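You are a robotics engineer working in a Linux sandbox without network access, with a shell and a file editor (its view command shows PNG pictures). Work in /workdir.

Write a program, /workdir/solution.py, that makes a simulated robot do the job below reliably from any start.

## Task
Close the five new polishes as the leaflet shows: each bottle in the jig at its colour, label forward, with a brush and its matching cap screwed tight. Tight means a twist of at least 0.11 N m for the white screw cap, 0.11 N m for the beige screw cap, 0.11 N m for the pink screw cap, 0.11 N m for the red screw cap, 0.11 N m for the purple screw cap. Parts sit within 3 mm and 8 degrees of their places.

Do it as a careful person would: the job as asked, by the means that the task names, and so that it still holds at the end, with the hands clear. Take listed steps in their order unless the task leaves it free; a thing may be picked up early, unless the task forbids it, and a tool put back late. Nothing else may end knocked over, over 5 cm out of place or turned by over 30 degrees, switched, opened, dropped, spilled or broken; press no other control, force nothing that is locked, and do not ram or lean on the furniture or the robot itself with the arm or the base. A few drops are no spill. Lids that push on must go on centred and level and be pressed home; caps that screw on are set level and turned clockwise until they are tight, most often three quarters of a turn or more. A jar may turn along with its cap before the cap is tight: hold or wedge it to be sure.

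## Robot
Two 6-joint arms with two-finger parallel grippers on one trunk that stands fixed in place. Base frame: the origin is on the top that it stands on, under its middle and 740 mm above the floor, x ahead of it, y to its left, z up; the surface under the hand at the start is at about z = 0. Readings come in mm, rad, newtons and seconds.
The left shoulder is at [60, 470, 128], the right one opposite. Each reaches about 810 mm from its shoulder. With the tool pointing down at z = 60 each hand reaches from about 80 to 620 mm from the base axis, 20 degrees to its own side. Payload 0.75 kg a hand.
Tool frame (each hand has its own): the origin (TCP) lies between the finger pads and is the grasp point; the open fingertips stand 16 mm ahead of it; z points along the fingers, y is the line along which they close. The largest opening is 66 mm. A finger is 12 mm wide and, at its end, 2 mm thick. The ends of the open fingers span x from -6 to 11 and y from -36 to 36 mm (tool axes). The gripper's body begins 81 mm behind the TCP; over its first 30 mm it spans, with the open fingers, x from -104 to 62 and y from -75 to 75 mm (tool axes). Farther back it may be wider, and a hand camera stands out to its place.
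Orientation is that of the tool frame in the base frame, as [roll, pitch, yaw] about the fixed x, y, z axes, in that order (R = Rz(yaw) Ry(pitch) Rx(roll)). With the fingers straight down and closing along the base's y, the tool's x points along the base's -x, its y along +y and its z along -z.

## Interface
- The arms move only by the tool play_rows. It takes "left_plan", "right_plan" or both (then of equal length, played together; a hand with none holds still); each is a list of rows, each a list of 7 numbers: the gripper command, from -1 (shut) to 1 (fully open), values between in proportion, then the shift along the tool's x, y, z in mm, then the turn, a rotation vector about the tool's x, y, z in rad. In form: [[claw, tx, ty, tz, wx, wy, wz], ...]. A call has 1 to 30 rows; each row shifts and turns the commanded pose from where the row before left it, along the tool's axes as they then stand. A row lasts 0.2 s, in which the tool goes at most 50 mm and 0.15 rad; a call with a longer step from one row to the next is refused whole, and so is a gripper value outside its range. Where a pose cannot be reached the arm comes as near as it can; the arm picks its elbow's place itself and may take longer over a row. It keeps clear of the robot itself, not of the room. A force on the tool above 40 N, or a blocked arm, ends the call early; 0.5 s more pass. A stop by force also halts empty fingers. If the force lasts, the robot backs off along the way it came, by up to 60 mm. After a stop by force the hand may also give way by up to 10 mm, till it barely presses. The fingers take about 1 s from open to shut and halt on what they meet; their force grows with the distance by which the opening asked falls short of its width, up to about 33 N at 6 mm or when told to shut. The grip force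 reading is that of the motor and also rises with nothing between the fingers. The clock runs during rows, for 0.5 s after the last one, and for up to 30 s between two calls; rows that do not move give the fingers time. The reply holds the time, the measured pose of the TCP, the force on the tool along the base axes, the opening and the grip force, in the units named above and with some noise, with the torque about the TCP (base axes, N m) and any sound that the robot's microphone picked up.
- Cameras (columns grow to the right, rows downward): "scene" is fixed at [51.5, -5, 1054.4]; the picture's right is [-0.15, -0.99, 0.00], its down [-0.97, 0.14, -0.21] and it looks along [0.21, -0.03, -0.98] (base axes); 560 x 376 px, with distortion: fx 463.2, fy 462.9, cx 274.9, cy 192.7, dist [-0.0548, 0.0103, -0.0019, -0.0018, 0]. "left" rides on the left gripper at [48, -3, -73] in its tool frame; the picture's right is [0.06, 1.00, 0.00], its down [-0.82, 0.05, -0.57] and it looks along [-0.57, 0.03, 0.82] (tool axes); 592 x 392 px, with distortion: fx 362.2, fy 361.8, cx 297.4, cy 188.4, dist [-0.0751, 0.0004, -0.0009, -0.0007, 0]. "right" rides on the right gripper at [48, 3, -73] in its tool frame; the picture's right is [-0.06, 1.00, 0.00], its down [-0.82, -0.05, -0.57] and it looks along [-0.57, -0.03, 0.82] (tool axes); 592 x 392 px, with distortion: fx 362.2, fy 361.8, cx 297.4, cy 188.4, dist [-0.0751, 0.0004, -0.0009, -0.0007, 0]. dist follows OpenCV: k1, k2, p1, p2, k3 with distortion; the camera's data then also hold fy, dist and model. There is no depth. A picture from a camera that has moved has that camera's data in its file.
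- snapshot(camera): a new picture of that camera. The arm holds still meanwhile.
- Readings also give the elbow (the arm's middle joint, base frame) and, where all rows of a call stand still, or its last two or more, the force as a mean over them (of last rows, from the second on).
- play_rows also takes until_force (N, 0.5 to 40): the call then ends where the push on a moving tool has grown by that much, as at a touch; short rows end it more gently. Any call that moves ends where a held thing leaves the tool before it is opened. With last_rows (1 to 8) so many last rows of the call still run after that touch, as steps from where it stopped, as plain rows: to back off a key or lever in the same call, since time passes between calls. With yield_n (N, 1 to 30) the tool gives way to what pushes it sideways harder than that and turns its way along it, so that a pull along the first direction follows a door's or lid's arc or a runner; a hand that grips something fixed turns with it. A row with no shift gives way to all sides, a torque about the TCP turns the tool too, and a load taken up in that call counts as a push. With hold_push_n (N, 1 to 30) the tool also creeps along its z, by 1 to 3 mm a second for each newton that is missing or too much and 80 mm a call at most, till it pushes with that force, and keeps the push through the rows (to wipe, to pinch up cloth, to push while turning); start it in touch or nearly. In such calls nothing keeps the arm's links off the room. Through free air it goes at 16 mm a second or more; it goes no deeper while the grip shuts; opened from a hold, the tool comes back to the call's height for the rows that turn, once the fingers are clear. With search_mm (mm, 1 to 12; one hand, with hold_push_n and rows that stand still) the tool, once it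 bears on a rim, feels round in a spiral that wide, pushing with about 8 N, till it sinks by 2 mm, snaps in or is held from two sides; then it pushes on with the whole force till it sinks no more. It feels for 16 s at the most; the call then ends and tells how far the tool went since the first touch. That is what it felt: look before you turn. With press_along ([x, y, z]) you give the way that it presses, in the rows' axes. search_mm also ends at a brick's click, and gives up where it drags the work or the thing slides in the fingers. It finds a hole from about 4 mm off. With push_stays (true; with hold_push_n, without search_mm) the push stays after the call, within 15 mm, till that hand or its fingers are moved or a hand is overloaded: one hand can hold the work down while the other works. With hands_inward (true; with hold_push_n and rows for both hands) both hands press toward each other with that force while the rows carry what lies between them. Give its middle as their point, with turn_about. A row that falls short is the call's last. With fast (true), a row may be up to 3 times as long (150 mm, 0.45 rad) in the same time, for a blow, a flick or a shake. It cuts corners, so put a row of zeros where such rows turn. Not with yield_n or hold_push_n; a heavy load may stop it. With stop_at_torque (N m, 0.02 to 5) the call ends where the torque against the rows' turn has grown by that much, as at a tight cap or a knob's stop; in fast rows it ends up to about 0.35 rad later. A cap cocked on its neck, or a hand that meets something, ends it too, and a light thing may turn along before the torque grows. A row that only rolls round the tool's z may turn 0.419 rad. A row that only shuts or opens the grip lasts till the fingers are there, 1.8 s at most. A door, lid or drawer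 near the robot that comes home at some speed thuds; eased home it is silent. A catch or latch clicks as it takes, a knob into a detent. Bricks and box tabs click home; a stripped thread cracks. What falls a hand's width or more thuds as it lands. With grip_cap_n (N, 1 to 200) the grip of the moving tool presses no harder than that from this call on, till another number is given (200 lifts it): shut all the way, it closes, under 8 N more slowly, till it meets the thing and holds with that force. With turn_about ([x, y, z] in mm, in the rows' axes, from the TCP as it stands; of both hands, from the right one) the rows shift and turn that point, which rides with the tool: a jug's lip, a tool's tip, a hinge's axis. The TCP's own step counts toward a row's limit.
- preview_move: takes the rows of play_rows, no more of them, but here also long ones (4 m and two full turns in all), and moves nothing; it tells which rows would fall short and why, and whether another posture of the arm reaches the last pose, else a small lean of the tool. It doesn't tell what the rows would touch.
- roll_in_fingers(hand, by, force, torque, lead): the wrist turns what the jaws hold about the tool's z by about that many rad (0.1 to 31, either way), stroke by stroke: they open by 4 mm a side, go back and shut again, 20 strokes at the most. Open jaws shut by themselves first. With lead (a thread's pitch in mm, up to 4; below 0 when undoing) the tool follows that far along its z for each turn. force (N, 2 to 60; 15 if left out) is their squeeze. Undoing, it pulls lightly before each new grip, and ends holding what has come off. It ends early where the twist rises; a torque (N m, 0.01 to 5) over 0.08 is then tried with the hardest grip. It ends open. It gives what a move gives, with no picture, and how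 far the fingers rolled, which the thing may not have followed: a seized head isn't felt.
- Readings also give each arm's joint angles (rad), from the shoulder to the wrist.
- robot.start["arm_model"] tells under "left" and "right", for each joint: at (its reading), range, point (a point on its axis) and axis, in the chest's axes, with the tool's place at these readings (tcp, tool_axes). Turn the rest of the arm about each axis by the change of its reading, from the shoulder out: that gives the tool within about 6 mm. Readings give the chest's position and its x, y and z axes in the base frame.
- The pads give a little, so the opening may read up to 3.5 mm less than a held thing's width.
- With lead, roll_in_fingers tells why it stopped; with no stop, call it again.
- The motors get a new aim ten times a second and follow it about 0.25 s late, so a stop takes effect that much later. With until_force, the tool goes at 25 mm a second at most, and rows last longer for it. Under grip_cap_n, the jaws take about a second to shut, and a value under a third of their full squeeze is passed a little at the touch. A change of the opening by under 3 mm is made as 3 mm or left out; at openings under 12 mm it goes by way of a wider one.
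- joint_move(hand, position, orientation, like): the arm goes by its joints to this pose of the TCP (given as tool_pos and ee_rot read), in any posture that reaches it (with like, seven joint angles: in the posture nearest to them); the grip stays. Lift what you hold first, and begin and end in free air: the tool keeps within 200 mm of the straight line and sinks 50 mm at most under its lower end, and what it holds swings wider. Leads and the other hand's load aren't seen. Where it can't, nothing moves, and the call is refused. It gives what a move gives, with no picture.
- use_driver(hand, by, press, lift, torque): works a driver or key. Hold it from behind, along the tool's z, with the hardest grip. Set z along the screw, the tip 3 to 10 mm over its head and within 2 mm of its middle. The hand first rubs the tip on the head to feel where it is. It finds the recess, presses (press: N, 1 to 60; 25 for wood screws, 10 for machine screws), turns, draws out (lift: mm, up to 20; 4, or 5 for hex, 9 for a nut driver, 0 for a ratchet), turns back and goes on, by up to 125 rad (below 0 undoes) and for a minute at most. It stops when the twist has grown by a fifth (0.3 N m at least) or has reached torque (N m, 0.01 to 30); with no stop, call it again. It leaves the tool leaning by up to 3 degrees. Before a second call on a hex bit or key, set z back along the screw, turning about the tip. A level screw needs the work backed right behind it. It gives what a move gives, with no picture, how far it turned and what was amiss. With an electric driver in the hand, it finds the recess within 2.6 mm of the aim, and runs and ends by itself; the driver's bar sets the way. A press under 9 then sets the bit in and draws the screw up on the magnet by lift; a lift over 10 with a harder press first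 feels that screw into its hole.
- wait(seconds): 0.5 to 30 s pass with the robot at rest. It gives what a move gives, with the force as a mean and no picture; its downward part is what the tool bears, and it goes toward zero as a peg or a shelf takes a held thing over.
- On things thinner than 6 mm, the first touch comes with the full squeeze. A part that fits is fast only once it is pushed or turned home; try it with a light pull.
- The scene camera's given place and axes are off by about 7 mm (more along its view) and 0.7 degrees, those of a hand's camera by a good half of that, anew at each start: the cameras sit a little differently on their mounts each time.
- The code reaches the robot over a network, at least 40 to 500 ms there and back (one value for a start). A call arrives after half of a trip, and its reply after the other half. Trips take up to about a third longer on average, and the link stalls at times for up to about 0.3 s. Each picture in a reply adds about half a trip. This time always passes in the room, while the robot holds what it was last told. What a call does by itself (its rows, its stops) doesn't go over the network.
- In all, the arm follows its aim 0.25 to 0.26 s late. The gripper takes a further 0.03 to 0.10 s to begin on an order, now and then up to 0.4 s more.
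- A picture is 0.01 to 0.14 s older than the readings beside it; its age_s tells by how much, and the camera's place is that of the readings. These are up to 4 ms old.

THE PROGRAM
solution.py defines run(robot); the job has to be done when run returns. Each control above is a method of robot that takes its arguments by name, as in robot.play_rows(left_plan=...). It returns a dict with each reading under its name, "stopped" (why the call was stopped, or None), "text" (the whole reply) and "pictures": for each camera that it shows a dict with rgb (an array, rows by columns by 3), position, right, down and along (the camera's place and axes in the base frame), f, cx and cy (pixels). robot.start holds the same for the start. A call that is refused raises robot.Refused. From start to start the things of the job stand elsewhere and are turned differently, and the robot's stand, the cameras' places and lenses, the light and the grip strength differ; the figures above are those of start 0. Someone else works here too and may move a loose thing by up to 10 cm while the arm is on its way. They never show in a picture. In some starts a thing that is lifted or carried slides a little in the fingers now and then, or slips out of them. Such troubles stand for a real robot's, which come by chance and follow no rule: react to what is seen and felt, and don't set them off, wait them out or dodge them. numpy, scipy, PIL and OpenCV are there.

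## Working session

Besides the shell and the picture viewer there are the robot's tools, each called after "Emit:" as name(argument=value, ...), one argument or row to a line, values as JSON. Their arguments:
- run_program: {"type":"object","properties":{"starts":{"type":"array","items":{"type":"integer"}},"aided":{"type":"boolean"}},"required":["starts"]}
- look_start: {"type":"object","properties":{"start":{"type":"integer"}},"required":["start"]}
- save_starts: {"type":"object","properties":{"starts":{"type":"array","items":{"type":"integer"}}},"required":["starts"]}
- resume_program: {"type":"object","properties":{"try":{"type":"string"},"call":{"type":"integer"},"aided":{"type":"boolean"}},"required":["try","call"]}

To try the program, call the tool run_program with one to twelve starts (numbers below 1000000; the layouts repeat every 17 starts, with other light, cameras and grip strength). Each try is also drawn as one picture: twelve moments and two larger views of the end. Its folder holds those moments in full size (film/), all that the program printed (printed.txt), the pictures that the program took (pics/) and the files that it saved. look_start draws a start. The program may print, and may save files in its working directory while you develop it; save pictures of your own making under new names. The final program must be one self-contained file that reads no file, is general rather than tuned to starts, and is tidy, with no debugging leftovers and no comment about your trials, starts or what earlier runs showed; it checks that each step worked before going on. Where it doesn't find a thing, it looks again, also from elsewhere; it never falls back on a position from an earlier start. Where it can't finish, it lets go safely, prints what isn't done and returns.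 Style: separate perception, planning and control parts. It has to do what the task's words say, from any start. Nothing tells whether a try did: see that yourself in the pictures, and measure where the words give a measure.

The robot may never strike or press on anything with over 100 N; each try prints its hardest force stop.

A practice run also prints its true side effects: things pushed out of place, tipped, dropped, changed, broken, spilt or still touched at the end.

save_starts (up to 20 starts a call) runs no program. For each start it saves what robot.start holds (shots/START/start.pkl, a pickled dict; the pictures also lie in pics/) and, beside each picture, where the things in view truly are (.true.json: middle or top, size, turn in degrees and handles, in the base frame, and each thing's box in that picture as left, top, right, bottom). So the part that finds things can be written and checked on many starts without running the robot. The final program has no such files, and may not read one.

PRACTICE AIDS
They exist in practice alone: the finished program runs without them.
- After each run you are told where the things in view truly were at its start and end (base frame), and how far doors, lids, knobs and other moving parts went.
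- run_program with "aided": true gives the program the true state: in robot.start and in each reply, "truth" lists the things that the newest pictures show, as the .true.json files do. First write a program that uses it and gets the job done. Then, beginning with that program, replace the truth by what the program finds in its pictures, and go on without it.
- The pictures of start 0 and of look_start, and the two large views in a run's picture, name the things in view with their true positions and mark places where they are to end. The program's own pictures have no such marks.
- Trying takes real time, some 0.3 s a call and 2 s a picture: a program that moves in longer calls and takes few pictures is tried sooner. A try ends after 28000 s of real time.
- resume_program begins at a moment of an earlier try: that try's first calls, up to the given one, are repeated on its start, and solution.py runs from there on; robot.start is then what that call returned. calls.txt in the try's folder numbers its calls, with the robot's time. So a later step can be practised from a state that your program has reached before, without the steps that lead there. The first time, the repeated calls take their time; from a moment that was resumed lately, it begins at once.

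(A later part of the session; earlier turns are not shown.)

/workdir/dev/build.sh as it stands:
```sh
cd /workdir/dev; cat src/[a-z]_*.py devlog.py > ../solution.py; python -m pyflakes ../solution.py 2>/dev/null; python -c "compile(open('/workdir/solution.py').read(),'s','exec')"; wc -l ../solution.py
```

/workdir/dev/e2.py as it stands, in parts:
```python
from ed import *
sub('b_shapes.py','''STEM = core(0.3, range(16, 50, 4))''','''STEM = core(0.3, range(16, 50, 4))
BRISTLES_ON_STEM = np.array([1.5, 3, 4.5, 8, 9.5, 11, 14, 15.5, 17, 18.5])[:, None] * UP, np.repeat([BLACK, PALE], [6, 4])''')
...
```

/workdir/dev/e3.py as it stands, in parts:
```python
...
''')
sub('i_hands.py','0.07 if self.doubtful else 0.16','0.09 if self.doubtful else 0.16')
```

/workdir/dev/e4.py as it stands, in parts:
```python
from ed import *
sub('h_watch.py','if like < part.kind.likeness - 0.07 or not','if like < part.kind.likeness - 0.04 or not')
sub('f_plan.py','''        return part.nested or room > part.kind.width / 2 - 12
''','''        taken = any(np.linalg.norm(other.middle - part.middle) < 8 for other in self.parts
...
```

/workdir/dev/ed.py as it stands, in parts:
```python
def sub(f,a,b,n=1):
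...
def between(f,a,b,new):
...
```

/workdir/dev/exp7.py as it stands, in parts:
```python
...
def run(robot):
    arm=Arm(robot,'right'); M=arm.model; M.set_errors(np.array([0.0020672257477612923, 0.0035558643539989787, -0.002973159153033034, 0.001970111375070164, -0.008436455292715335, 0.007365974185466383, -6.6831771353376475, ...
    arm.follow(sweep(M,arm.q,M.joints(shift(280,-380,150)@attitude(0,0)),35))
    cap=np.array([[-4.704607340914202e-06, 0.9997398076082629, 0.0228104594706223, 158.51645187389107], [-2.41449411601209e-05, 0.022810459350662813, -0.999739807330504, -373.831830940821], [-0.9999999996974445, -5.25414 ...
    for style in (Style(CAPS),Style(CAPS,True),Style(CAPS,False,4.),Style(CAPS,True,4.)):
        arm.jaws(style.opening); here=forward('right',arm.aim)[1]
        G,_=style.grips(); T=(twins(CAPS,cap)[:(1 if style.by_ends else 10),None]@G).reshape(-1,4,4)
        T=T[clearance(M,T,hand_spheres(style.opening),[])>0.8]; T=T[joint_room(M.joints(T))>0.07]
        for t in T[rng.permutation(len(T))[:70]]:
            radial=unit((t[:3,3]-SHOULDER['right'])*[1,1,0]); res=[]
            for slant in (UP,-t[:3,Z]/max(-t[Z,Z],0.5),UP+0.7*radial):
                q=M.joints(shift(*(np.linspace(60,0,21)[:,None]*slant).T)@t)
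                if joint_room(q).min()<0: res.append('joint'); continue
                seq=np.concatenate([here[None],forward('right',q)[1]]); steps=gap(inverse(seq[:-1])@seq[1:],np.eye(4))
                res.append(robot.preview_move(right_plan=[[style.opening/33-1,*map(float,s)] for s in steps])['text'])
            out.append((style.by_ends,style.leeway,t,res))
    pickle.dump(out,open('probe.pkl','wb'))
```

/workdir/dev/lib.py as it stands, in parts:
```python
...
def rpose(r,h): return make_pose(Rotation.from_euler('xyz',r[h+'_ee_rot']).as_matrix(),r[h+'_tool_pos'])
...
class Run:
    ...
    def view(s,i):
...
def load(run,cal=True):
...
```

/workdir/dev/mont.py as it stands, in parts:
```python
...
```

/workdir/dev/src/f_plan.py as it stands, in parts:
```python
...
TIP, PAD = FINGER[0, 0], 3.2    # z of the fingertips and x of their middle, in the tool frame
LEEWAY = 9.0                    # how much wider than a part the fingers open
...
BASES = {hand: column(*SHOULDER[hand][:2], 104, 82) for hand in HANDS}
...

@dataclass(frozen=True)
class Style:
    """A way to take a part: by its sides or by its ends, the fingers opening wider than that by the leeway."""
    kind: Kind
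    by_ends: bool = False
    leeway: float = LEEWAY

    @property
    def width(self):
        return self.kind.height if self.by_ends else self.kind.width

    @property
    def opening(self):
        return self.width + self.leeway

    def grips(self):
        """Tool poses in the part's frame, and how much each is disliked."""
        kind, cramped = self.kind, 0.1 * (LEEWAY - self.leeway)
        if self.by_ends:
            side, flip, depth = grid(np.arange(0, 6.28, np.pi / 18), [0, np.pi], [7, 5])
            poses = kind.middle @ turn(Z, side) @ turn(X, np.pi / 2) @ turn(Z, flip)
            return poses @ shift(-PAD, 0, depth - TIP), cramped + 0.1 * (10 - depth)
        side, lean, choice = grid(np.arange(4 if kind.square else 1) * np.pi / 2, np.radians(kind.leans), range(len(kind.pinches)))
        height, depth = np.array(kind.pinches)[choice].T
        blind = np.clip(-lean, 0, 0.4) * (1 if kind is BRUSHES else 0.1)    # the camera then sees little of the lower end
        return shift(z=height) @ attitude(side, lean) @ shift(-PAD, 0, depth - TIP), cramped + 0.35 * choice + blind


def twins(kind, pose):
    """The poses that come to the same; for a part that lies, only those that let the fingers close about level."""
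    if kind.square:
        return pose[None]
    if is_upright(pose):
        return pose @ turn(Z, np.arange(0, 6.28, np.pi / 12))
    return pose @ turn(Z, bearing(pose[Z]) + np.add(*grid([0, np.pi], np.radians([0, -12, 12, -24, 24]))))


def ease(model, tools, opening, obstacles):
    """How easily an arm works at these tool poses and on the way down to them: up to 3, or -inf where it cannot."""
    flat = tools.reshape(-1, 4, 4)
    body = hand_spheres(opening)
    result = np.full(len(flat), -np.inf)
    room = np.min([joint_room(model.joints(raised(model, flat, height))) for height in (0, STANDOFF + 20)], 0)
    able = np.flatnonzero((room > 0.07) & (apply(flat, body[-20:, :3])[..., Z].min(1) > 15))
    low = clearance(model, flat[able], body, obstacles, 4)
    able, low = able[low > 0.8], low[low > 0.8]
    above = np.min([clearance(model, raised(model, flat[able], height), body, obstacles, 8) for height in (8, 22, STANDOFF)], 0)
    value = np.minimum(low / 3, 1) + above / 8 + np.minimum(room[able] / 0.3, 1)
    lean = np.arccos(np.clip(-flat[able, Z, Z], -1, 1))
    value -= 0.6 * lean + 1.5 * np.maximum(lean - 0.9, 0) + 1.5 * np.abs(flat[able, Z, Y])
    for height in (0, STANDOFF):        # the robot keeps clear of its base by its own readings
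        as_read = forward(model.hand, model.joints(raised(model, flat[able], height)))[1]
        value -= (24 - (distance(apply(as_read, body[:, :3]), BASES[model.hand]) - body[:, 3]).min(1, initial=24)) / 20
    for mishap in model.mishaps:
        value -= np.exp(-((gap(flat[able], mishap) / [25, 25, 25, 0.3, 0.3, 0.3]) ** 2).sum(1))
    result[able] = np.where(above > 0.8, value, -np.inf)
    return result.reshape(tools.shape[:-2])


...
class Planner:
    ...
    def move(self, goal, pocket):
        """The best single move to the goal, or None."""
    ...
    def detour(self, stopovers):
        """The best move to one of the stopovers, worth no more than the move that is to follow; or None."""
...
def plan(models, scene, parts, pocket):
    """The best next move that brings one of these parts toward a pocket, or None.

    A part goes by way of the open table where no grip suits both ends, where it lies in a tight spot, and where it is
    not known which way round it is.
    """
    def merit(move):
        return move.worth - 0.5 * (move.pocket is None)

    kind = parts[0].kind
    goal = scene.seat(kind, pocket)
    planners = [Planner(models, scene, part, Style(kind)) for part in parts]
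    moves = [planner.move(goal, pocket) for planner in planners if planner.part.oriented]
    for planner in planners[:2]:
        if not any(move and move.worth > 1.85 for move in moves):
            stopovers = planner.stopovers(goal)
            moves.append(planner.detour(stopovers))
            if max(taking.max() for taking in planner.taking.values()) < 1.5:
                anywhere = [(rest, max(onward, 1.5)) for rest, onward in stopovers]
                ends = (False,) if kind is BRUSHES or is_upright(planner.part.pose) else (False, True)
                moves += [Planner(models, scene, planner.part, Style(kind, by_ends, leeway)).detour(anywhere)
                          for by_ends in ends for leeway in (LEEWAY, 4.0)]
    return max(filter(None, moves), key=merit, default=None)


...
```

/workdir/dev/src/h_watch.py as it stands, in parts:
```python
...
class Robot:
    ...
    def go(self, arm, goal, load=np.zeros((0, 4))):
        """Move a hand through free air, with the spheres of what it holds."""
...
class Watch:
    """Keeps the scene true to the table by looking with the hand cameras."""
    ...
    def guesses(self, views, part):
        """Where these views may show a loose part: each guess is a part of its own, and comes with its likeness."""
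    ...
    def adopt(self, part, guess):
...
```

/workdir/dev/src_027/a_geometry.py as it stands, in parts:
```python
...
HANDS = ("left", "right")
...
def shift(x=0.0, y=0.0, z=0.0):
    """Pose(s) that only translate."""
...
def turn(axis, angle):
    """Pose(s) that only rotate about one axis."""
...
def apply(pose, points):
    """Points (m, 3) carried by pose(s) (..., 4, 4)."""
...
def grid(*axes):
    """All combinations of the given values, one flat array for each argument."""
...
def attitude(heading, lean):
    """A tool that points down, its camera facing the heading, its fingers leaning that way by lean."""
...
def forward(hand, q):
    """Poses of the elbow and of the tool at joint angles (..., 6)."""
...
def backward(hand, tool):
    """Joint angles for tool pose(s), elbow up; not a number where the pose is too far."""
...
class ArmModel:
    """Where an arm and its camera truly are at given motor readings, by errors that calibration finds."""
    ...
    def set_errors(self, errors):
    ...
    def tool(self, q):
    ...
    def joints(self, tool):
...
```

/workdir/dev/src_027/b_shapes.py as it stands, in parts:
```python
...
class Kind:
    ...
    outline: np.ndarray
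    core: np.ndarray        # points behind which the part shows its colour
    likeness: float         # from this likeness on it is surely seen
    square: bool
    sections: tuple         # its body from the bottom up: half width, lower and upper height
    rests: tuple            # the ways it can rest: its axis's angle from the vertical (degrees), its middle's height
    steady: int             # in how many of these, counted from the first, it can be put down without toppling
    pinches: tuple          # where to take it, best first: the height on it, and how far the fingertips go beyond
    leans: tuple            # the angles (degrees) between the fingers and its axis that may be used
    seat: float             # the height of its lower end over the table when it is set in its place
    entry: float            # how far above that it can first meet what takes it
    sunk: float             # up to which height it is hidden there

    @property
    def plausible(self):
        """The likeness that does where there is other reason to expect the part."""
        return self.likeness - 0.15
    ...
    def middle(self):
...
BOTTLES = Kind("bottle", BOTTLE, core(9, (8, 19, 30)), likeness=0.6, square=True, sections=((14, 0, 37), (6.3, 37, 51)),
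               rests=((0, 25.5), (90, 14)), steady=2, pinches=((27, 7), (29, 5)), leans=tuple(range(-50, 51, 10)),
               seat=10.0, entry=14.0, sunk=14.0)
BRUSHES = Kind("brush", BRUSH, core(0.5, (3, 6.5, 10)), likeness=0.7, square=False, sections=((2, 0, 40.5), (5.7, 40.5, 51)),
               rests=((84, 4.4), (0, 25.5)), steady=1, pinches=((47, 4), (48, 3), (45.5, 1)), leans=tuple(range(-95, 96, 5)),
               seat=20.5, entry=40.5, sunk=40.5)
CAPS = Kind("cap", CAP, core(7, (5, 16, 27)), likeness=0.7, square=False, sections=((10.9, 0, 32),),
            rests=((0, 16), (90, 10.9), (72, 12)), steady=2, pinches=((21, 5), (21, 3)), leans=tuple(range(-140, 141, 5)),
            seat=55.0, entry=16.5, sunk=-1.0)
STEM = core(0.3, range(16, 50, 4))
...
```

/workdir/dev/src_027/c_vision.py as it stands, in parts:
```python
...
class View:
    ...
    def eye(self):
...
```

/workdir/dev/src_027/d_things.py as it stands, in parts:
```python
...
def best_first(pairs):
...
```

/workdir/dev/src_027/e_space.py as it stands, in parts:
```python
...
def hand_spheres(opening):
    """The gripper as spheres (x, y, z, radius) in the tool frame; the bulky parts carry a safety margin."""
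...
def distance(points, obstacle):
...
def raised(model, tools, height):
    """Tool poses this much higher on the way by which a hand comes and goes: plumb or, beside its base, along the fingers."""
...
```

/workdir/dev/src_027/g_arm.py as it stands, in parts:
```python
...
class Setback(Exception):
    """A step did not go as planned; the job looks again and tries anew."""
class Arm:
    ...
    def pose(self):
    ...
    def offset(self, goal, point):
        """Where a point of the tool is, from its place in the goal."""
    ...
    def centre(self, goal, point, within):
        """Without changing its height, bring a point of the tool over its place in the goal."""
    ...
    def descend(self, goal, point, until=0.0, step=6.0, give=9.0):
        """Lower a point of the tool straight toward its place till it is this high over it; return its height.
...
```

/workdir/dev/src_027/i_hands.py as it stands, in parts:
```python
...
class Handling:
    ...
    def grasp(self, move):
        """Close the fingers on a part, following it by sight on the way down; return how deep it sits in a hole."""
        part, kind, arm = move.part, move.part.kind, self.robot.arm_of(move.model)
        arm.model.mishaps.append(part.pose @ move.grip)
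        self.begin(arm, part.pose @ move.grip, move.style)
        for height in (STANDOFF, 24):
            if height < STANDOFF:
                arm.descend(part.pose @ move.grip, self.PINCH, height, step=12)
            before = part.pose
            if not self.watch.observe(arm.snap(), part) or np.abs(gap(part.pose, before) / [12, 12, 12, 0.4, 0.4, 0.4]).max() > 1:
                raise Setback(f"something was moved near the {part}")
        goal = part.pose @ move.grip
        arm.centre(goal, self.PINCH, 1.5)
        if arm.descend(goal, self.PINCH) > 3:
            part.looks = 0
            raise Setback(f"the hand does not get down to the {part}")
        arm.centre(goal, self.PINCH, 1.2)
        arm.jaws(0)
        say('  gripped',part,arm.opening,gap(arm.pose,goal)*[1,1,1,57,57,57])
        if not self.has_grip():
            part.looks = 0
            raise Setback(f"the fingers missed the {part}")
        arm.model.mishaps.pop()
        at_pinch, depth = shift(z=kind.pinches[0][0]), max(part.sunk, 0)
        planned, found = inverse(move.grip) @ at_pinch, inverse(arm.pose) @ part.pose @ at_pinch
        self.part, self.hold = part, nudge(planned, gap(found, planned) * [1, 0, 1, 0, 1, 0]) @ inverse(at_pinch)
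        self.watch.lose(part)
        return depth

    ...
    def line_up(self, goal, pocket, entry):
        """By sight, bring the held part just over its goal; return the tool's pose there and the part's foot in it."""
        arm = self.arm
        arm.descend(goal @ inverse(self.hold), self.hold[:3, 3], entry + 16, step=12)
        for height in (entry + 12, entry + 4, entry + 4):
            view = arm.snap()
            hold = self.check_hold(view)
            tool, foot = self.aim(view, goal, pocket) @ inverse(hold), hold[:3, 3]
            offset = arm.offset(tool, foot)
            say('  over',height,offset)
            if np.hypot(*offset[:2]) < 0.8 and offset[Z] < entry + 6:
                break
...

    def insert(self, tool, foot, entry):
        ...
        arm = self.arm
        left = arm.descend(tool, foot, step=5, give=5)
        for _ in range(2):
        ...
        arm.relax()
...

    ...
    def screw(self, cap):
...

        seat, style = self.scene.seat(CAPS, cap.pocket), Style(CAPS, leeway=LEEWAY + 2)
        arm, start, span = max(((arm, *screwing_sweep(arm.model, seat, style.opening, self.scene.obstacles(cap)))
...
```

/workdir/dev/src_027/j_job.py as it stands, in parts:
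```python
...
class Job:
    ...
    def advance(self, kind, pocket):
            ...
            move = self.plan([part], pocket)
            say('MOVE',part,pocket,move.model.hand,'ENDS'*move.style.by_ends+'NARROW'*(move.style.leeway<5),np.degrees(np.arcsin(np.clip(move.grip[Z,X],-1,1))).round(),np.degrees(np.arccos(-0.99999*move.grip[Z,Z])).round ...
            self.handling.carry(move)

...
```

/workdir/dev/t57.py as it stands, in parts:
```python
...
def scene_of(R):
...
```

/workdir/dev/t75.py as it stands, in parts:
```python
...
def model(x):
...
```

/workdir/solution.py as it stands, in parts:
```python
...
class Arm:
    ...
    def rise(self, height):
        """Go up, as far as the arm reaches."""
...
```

```bash
cd /workdir/dev; cat > e5.py <<'E'
from ed import *
between('f_plan.py','@dataclass(frozen=True)\nclass Style:','def twins(','''@dataclass(frozen=True)
class Style:
    """A way to take a part: by its sides or its ends; where it is cramped, with narrow fingers and off its middle."""
    kind: Kind
    by_ends: bool = False
    cramped: bool = False

    @property
    def width(self):
        return self.kind.height if self.by_ends else self.kind.width

    @property
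    def opening(self):
        return self.width + LEEWAY / (2 if self.cramped else 1)

    def grips(self):
        """Tool poses in the part's frame, and how much each is disliked."""
        kind, dislike = self.kind, 0.3 * self.cramped
        if self.by_ends:
            asides = [-5, 0, 5] if self.cramped else [0]
            side, flip, depth, aside = grid(np.arange(0, 6.28, np.pi / 18), [0, np.pi], [7, 5], asides)
            poses = kind.middle @ turn(Z, side) @ turn(X, np.pi / 2) @ turn(Z, flip)
            return poses @ shift(aside - PAD, 0, depth - TIP), dislike + 0.05 * (10 - depth) + 0.02 * np.abs(aside)
        pinches = np.array(kind.pinches + self.cramped * kind.end_pinches)
        side, lean, choice = grid(np.arange(4 if kind.square else 1) * np.pi / 2, np.radians(kind.leans), range(len(pinches)))
        height, depth = pinches[choice].T
        dislike += 0.35 * np.where(choice < len(kind.pinches), choice, 0.5)
        dislike += np.clip(-lean, 0, 0.4) * (1 if kind is BRUSHES else 0.1)     # the camera then sees little of the lower end
        return shift(z=height) @ attitude(side, lean) @ shift(-PAD, 0, depth - TIP), dislike


''')
sub('f_plan.py','''Style(kind, by_ends, leeway)).detour(anywhere)
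                          for by_ends in ends for leeway in (LEEWAY, 4.0)]''','''Style(kind, by_ends, cramped)).detour(anywhere)
                          for by_ends in ends for cramped in (False, True)]''')
sub('b_shapes.py','''    leans: tuple ''','''    end_pinches: tuple      # more of these, which only serve to get it out of a tight spot
    leans: tuple ''')
sub('b_shapes.py','''steady=2, pinches=((27, 7), (29, 5)), leans=tuple(range(-50, 51, 10)),
               seat=10.0''','''steady=2, pinches=((27, 7), (29, 5)), end_pinches=((12, 5),),
               leans=tuple(range(-50, 51, 10)), seat=10.0''')
sub('b_shapes.py','''(45.5, 1)), leans=tuple(range(-95, 96, 5)),
               seat=20.5''','''(45.5, 1)), end_pinches=(),
               leans=tuple(range(-95, 96, 5)), seat=20.5''')
sub('b_shapes.py','''(21, 3)), leans=tuple(range(-140, 141, 5)),
            seat=55.0''','''(21, 3)), end_pinches=((6, 4), (26, 4)),
            leans=tuple(range(-140, 141, 5)), seat=55.0''')
sub('i_hands.py','Style(CAPS, leeway=LEEWAY + 2)','Style(CAPS)')
sub('j_job.py',"'NARROW'*(move.style.leeway<5)","'NARROW'*move.style.cramped")
sub('i_hands.py','''        arm.centre(goal, self.PINCH, 1.5)
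        if arm.descend(goal, self.PINCH) > 3:
            part.looks = 0
            raise Setback(f"the hand does not get down to the {part}")
        arm.centre(goal, self.PINCH, 1.2)
''','''        with contextlib.suppress(Setback):      # what counts is how near the hand has got
            arm.centre(goal, self.PINCH, 1.5)
            if arm.descend(goal, self.PINCH) < 3:
                arm.centre(goal, self.PINCH, 1.2)
        if np.abs(arm.offset(goal, self.PINCH)).max() > 3.5:
            part.looks = 0
            raise Setback(f"the hand does not get down to the {part}")
''')
sub('i_hands.py','''        arm = self.arm
        left = arm.descend(tool, foot, step=5, give=5)''','''        arm, give = self.arm, 11 if self.part.kind is BRUSHES else 5
        left = arm.descend(tool, foot, step=5, give=give)''')
sub('i_hands.py','''                left = arm.descend(tool, foot, step=5, give=5)''','''                left = arm.descend(tool, foot, step=5, give=give)''')
E
python e5.py; grep -n "LEEWAY" src/*.py; cat > t89.py <<'E'
from t57 import *
import lib,pickle
lib.say=lambda *a:None
P=pickle.load(open('/workdir/runs/026_start28/probe.pkl','rb'))
M=ArmModel('right',np.eye(4)); M.set_errors(np.array([0.0020672257477612923, 0.0035558643539989787, -0.002973159153033034, 0.001970111375070164, -0.008436455292715335, 0.007365974185466383, -6.6831771353376475, -1.485314211765639, -0.4028344809091669, -0.002510500060277968, -0.0001243622596150389, 1.435159332415627e-05, -4.886637490274124, 1.8668138896064908, 9.652709667635758, -0.004243296714395111, -0.0016170769239433906, -0.00017283293494235077]))
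def dd(M,t,op):
    b=hand_spheres(op); return np.array([(distance(apply(forward('right',M.joints(raised(M,t,h)))[1],b[:,:3]),BASES['right'])-b[:,3]).min() for h in (0,45)])
S=sorted((dd(M,t,(32 if e else 21.8)+l).min().round(1),e,'every' in res[1]) for e,l,t,res in P)
print([(float(d),int(e),int(ok)) for d,e,ok in S[-60:]])
R=Run('027_start45'); sc=scene_of(R); part=sc.caps[2]; M=R.M['right']
V=[R.view(j) for j in [j for j in R.snaps if j<=662][-2:]]
W=Watch(None,sc); g,l=best_first(W.guesses(V,part))[0]; W.adopt(part,g); part.oriented=True
for p in range(5):
    for b in (sc.bottles,sc.brushes): b[p].pose=sc.seat(b[p].kind,p); b[p].pocket=p
for k in range(5):
    t=time.time(); m=plan(list(R.M.values()),sc,[part],2); T=part.pose@m.grip
    print(round(time.time()-t,1),m.style.by_ends,m.style.cramped,round(m.worth,2),T[:3,3],T[:3,Z],apply(m.grip,[PAD,0,TIP-4]),dd(M,T,m.style.opening)); m.model.mishaps.append(T)
E
python t89.py
```

```text
src/f_plan.py:8:LEEWAY = 9.0                    # how much wider than a part the fingers open
src/f_plan.py:131:        return self.width + LEEWAY / (2 if self.cramped else 1)
src/g_arm.py:15:    LEEWAYS = np.array([0.2, 0.2, 1.2, 0.014, 0.014, 0.014])      # shifts and turns that matter equally when steering
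src/g_arm.py:113:            effect, heavy = effect.T / self.LEEWAYS[:, None], self.trend * [0, 1, 1, 0, 0, 0]
src/i_hands.py:196:                    arm.jaws(arm.opening + LEEWAY + 2)
[(-6.6, 0, 0), (-6.2, 1, 0), (-6.1, 0, 0), (-5.6, 0, 0), (-5.6, 1, 0), (-5.5, 1, 0), (-5.4, 0, 0), (-5.4, 0, 0), (-5.3, 0, 0), (-4.8, 1, 0), (-3.8, 0, 0), (-3.8, 0, 0), (-3.7, 0, 0), (-3.1, 0, 0), (-3.0, 0, 0), (-2.5, 0, 0), (-1.3, 0, 0), (-1.1, 1, 0), (-0.5, 1, 0), (-0.5, 1, 0), (-0.2, 0, 0), (-0.1, 0, 0), (0.2, 0, 0), (0.2, 1, 0), (0.4, 0, 0), (0.5, 0, 0), (1.4, 0, 0), (1.7, 0, 0), (1.9, 0, 0), (2.9, 0, 0), (3.1, 0, 0), (3.2, 0, 0), (3.4, 1, 0), (3.5, 0, 0), (4.0, 0, 0), (4.1, 1, 0), (4.4, 1, 0), (5.1, 1, 0), (5.3, 0, 1), (5.5, 0, 0), (6.3, 0, 1), (6.5, 0, 0), (6.5, 0, 1), (6.8, 0, 1), (6.9, 0, 0), (7.5, 0, 1), (8.0, 1, 1), (8.2, 0, 1), (8.2, 1, 1), (9.1, 0, 1), (9.1, 1, 1), (9.1, 1, 1), (9.2, 1, 1), (9.4, 0, 1), (9.4, 1, 1), (9.7, 0, 1), (10.2, 0, 1), (10.3, 1, 1), (10.3, 1, 1), (10.4, 0, 1)]
8.0 True False 1.9 [ 166.6  -390.15   18.19] [-0.56 -0.01 -0.83] [[ 2.49 -1.68 16.  ]] [ 7.85 34.94]
8.3 False True 1.82 [ 158.19 -369.84   19.62] [ 0.01 -0.64 -0.77] [[-0. -0.  6.]] [17.79 45.3 ]
8.3 False True 1.51 [ 160.82 -375.72   23.91] [-0.16 -0.58 -0.8 ] [[-0. -0.  6.]] [16.02 47.12]
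8.5 False True 1.32 [ 160.31 -372.1    21.86] [-0.18 -0.43 -0.89] [[-0.  0.  6.]] [13.9 39. ]
8.4 True False 1.13 [ 167.15 -390.14   20.46] [-0.5  -0.01 -0.87] [[ 0.87 -0.5  16.  ]] [ 8.83 31.98]
```

```bash
cd /workdir/dev; cat > e6.py <<'E'
from ed import *
sub('f_plan.py','''    """A way to take a part: by its sides or its ends; where it is cramped, with narrow fingers and off its middle."""
    kind: Kind
    by_ends: bool = False
    cramped: bool = False
''','''    """A way to take a part: by its sides or by its ends, the fingers opening wider than that by the leeway."""
    kind: Kind
    by_ends: bool = False
    leeway: float = LEEWAY
''')
sub('f_plan.py','self.width + LEEWAY / (2 if self.cramped else 1)','self.width + self.leeway')
sub('f_plan.py','''        """Tool poses in the part's frame, and how much each is disliked."""
        kind, dislike = self.kind, 0.3 * self.cramped
''','''        """Tool poses in the part's frame, and how much each is disliked; with little leeway, also off its middle."""
        kind, cramped, dislike = self.kind, self.leeway < LEEWAY, 0.07 * (LEEWAY - self.leeway)
''')
sub('f_plan.py','if self.cramped else [0]','if cramped else [0]')
sub('f_plan.py','self.cramped * kind.end_pinches','cramped * kind.end_pinches')
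sub('f_plan.py','''Style(kind, by_ends, cramped)).detour(anywhere)
                          for by_ends in ends for cramped in (False, True)]''','''Style(kind, by_ends, leeway)).detour(anywhere)
                          for by_ends in ends for leeway in (LEEWAY, LEEWAY / 2)]''')
sub('i_hands.py','Style(CAPS)','Style(CAPS, leeway=LEEWAY + 2)')
sub('j_job.py',"'NARROW'*move.style.cramped","'NARROW'*(move.style.leeway<5)")
sub('f_plan.py','''        value -= (24 - (distance(apply(as_read, body[:, :3]), BASES[model.hand]) - body[:, 3]).min(1, initial=24)) / 20
''','''        spare = (distance(apply(as_read, body[:, :3]), BASES[model.hand]) - body[:, 3]).min(1, initial=24)
        value -= (24 - spare) / 20 + np.maximum(14 - spare, 0) / 8
''')
E
python e6.py; sed -i 's/m.style.cramped/m.style.leeway/; /^S=sorted/d; /^print(\[(float/d' t89.py; python t89.py; python t78.py 2>&1 | grep start; sh show.sh 027_start60 440 560 170 | grep -B14 -A6 "made out"
```

```text
7.9 False 4.5 1.8 [ 158.19 -369.84   19.62] [ 0.01 -0.64 -0.77] [[-0. -0.  6.]] [17.79 45.3 ]
8.0 True 4.5 1.56 [ 171.27 -390.05   18.41] [-0.47 -0.01 -0.88] [[ 3.23  3.95 16.  ]] [13.47 35.05]
8.1 False 4.5 1.5 [ 160.82 -375.72   23.91] [-0.16 -0.58 -0.8 ] [[-0. -0.  6.]] [16.02 47.12]
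8.2 False 4.5 1.3 [ 160.31 -372.1    21.86] [-0.18 -0.43 -0.89] [[-0.  0.  6.]] [13.9 39. ]
8.3 False 4.5 1.0 [ 160.43 -372.76   22.36] [-0.12 -0.77 -0.63] [[-0.  0.  6.]] [18.56 65.45]
023_start19 [ 266.49 -229.78   19.2 ] 0.93 5.0 s ('right', True, 9.0, None, np.float64(2.53), array([  -0.05,   -1.  ,    0.  ,    0.24,   -0.01,   -0.97,  261.09, -229.5 ,   27.64]), array([ -0.87,   0.5 ,   0.  , 143.86,  92.  ,  10.9 ]))
023_start26 [ 182.38 -401.62   11.03] 1.01 10.0 s ('right', True, 9.0, None, np.float64(2.53), array([  -0.64,    0.77,   -0.  ,   -0.26,   -0.22,   -0.94,  187.73, -397.2 ,   20.74]), array([ -0.87,  -0.5 ,   0.  , 203.86,   8.  ,  10.9 ]))
023_start100005 [ 158.65 -389.54   11.92] 1.12 0.2 s ('right', False, 9.0, 2, np.float64(1.92), array([  -1.  ,   -0.02,   -0.  ,    0.01,   -0.64,   -0.77,  158.41, -374.7 ,   18.68]), array([  0.  ,   0.  ,   1.  , 300.75, -50.85,  55.  ]))
023_start100005 [446.46  37.3   13.39] 0.7 4.9 s ('left', True, 9.0, None, 1.5, array([ -0.39,  -0.92,   0.  ,  -0.  ,  -0.  ,  -1.  , 443.53,  38.59,  24.89]), array([  1. ,   0. ,   0. , 144.5,   0. ,  14. ]))
```

```bash
cd /workdir/dev; grep -B22 -A8 "made out" ../runs/027_start60/out.txt | cut -c1-190; sh build.sh; cat exp5.py >> ../solution.py; grep -n "MOVE pink cap" ../runs/027_start45/out.txt | head -1; sed -n '655,664p' ../runs/027_start45/calls.txt | cut -c1-120
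```

```text
[757]   over 20.5 [ 0.15 -0.43 21.39]
[763]    descend 0.0 0.7/16.3(-0.8,0N) 0.3/13.5(+1.3,0N) 0.8/9.2(+0.2,1N) 0.6/5.8(+1.2,0N) 2.4/5.6(+2.7,0N) 2.6/5.7(+5.6,0N) [-0.4  0.2  0.2]
[764]   FELT [ 1.18  0.26 -0.58] ent since the first touch: [-1.9, -0.8, -6.4] chest position: [0.1, 0.1, 127.9] chest axes: [[1.0, 0.0, 0.0001], [0.0, 1.0, 0.0], [-0.0001, 0.0, 1.0]]
[764]    descend 0.0 [-0.   0.8  1.5]
[768]   SEAT beige cap [ 0.73 -0.83  0.31] 1.03
[771]   SEAT beige cap [1.   0.64 0.25] 0.73
[774]    descend 16 0.3/34.0(+0.1,2N) 0.4/25.4(+0.4,2N) 0.9/16.1(+0.1,2N) [-0.2 -0.2  0.2]
[777]    descend 1.5 0.6/10.5(-0.7,2N) 0.5/5.1(-0.9,2N) 1.2/-0.1(-1.6,2N) [ 0.3 -0.1  0.3]
[779]    centre 1.2/0.0 1.1/-1.1 1.0/-1.6
[782]   stroke right 5.6 [-0.14 -0.73 -4.49] -0.0 [-3.9, -6.5, 2.5] 20.9 False
[784]    descend -1.1718232533438169 [ 0.5 -0.3  0.3]
[785]    centre 2.3/0.0 1.0/-0.7
[788]   stroke right 5.6 [ 0.37  1.15 -9.57] 0.05 [-2.1, -2.4, 2.6] 20.3 False
[790]    descend -3.8434958280284164 [-0.3  0.1  0.4]
[791]    centre 1.6/0.0 1.1/-0.0
[793]    !! stopped in row 14 (right hand): the torque grew by the amount asked; the co []
[793]   stroke right 1.52 [ -0.14  -0.46 -12.29] 0.02 [-3.1, -3.5, -1.7] 20.7 True
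[798]    creep [0.12 0.2  0.19 0.21 0.26]
[799]   SCREWED beige cap True 2.06
[801]   SEAT beige cap [ 0.16 -0.47  1.17] 0.7
[804]   follow white cap 0 True 90.0 [-0.1  -0.29 -0.05] [ 0.77 -1.14  1.29  0.04  0.03 -0.21] 0.84
[804]   evidence white cap [-1.6   0.49] True
[807] SETBACK the white cap could not be made out
[812]   follow white cap 1 True 90.0 [ 0.04  0.15 -0.15] [ 0.06  0.66  0.66 -0.01 -0.01 -0.02] 0.86
[812]   evidence white cap [-1.6   2.04] True
[812] MOVE white cap 0 right ENDS 0.0 90.0 20.0 False 2.3 [ 182.36 -401.23   10.8 ]
[815]   follow white cap 2 False 89.0 [ 0.12 -0.22  0.02] [-0.08  0.08  0.79 -0.   -0.   -0.23] 0.94
[817]    descend 24 12.2/34.7(+0.2,3N) 9.1/24.0(+0.0,2N) [ 0.  -0.3 -0.1]
[818]   follow white cap 3 False 89.0 [-0.11 -0.04 -0.04] [-0.22 -0.03  1.   -0.    0.    0.1 ] 0.97
[823]    descend 0.0 6.8/18.3(-0.9,3N) 5.1/14.5(+0.8,3N) 3.5/9.9(+0.2,2N) 1.5/4.8(-0.1,3N) 0.3/-0.7(-0.7,2N) [ 0.  -0.1 -0. ]
[824]   gripped white cap 31.1 [-0.1  -0.18 -0.8  -0.09  0.21  0.01]
2216 ../solution.py
517:[662] MOVE pink cap 2 right ENDS 0.0 90.0 32.0 False 1.7 [ 158.56 -390.18   11.77]
655 1024.5 s play_rows
656 1026.4 s play_rows
657 1026.5 s snapshot
658 1030.6 s play_rows
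659 1033.0 s play_rows
660 1033.1 s snapshot
661 1038.8 s play_rows
662 1038.8 s snapshot
663 1048.0 s play_rows
664 1054.0 s play_rows
```

```bash
cd /workdir/dev; cat > t90.py <<'E'
from lib import *
R=Run('027_start60')
for i in range(802,813):
    n,k,r=R.L[i]
    if n=='play_rows':
        h=[x for x in HANDS if x+'_plan' in k][0]; print(i,h,len(k[h+'_plan']),R.M[h].tool(backward(h,rpose(r,h)))[:3,3],[l[:200] for l in r['text'].split('\n') if 'reach' in l])
    else: print(i,n)
E
python t90.py; grep -c "no route" ../runs/027*/out.txt
```

```text
802 right 18 [ 212.77 -432.41   97.07] []
803 right 4 [ 212.27 -432.12   96.6 ] []
804 snapshot
805 right 30 [ 204.84 -418.01   93.53] ["right hand out of reach, approached as far as the arm can: row 7 (row 7: the arm would meet the robot's body; short by 2.0 mm and 0.122 rad)"]
806 right 30 [ 204.74 -418.01   93.43] ["right hand out of reach, approached as far as the arm can: row 1 (row 1: the arm would meet the robot's body; short by 3.0 mm and 0.122 rad)"]
807 right 18 [ 204.64 -418.01   93.33] ["right hand out of reach, approached as far as the arm can: row 1 (row 1: the arm would meet the robot's body; short by 3.0 mm and 0.122 rad)"]
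808 right 2 [ 204.54 -418.11   93.23] []
809 right 6 [ 205.51 -419.47  124.55] []
810 right 28 [ 176.37 -370.81   98.49] ["right hand out of reach, approached as far as the arm can: row 22 (row 22: the arm would meet the robot's body; short by 3.0 mm and 0.122 rad)"]
811 right 11 [ 184.12 -356.64   91.64] []
812 snapshot
../runs/027_start100019/out.txt:0
../runs/027_start100022/out.txt:0
../runs/027_start30/out.txt:0
../runs/027_start33/out.txt:0
../runs/027_start34/out.txt:0
../runs/027_start37/out.txt:0
../runs/027_start40/out.txt:0
../runs/027_start41/out.txt:0
../runs/027_start45/out.txt:0
../runs/027_start53/out.txt:0
../runs/027_start60/out.txt:0
```

```bash
cd /workdir/dev; cat > e7.py <<'E'
from ed import *
sub('h_watch.py','''            with contextlib.suppress(Setback):
                self.go(arm, tool)
                return True
        return False''','''            with contextlib.suppress(Setback):
                self.go(arm, tool)
                return True
            with contextlib.suppress(Setback):
                arm.rise(30)
        return False''')
E
python e7.py; timeout 550 python t68.py | tail -12; sh build.sh; cat exp5.py >> ../solution.py; cp -r src src_028; python -c "print([(s,s%17) for s in (62,79,100039,100023,100024,100025,100026,100027,100029,100030,100032,100033)])"
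```

```text
put_down ok 1 151
search ok 2 165
None True
screw setback the purple cap does not get tight 0 201
True
tighten ok 0 206
feel ok 0 207
white polish: not done, its bottle is not in the jig
beige polish: not done, its bottle is not in the jig
pink polish: not done, its bottle is not in the jig
red polish: not done, its bottle is not in the jig
purple polish: not done, its cap is not screwed tight
2218 ../solution.py
[(62, 11), (79, 11), (100039, 11), (100023, 12), (100024, 13), (100025, 14), (100026, 15), (100027, 16), (100029, 1), (100030, 2), (100032, 4), (100033, 5)]
```

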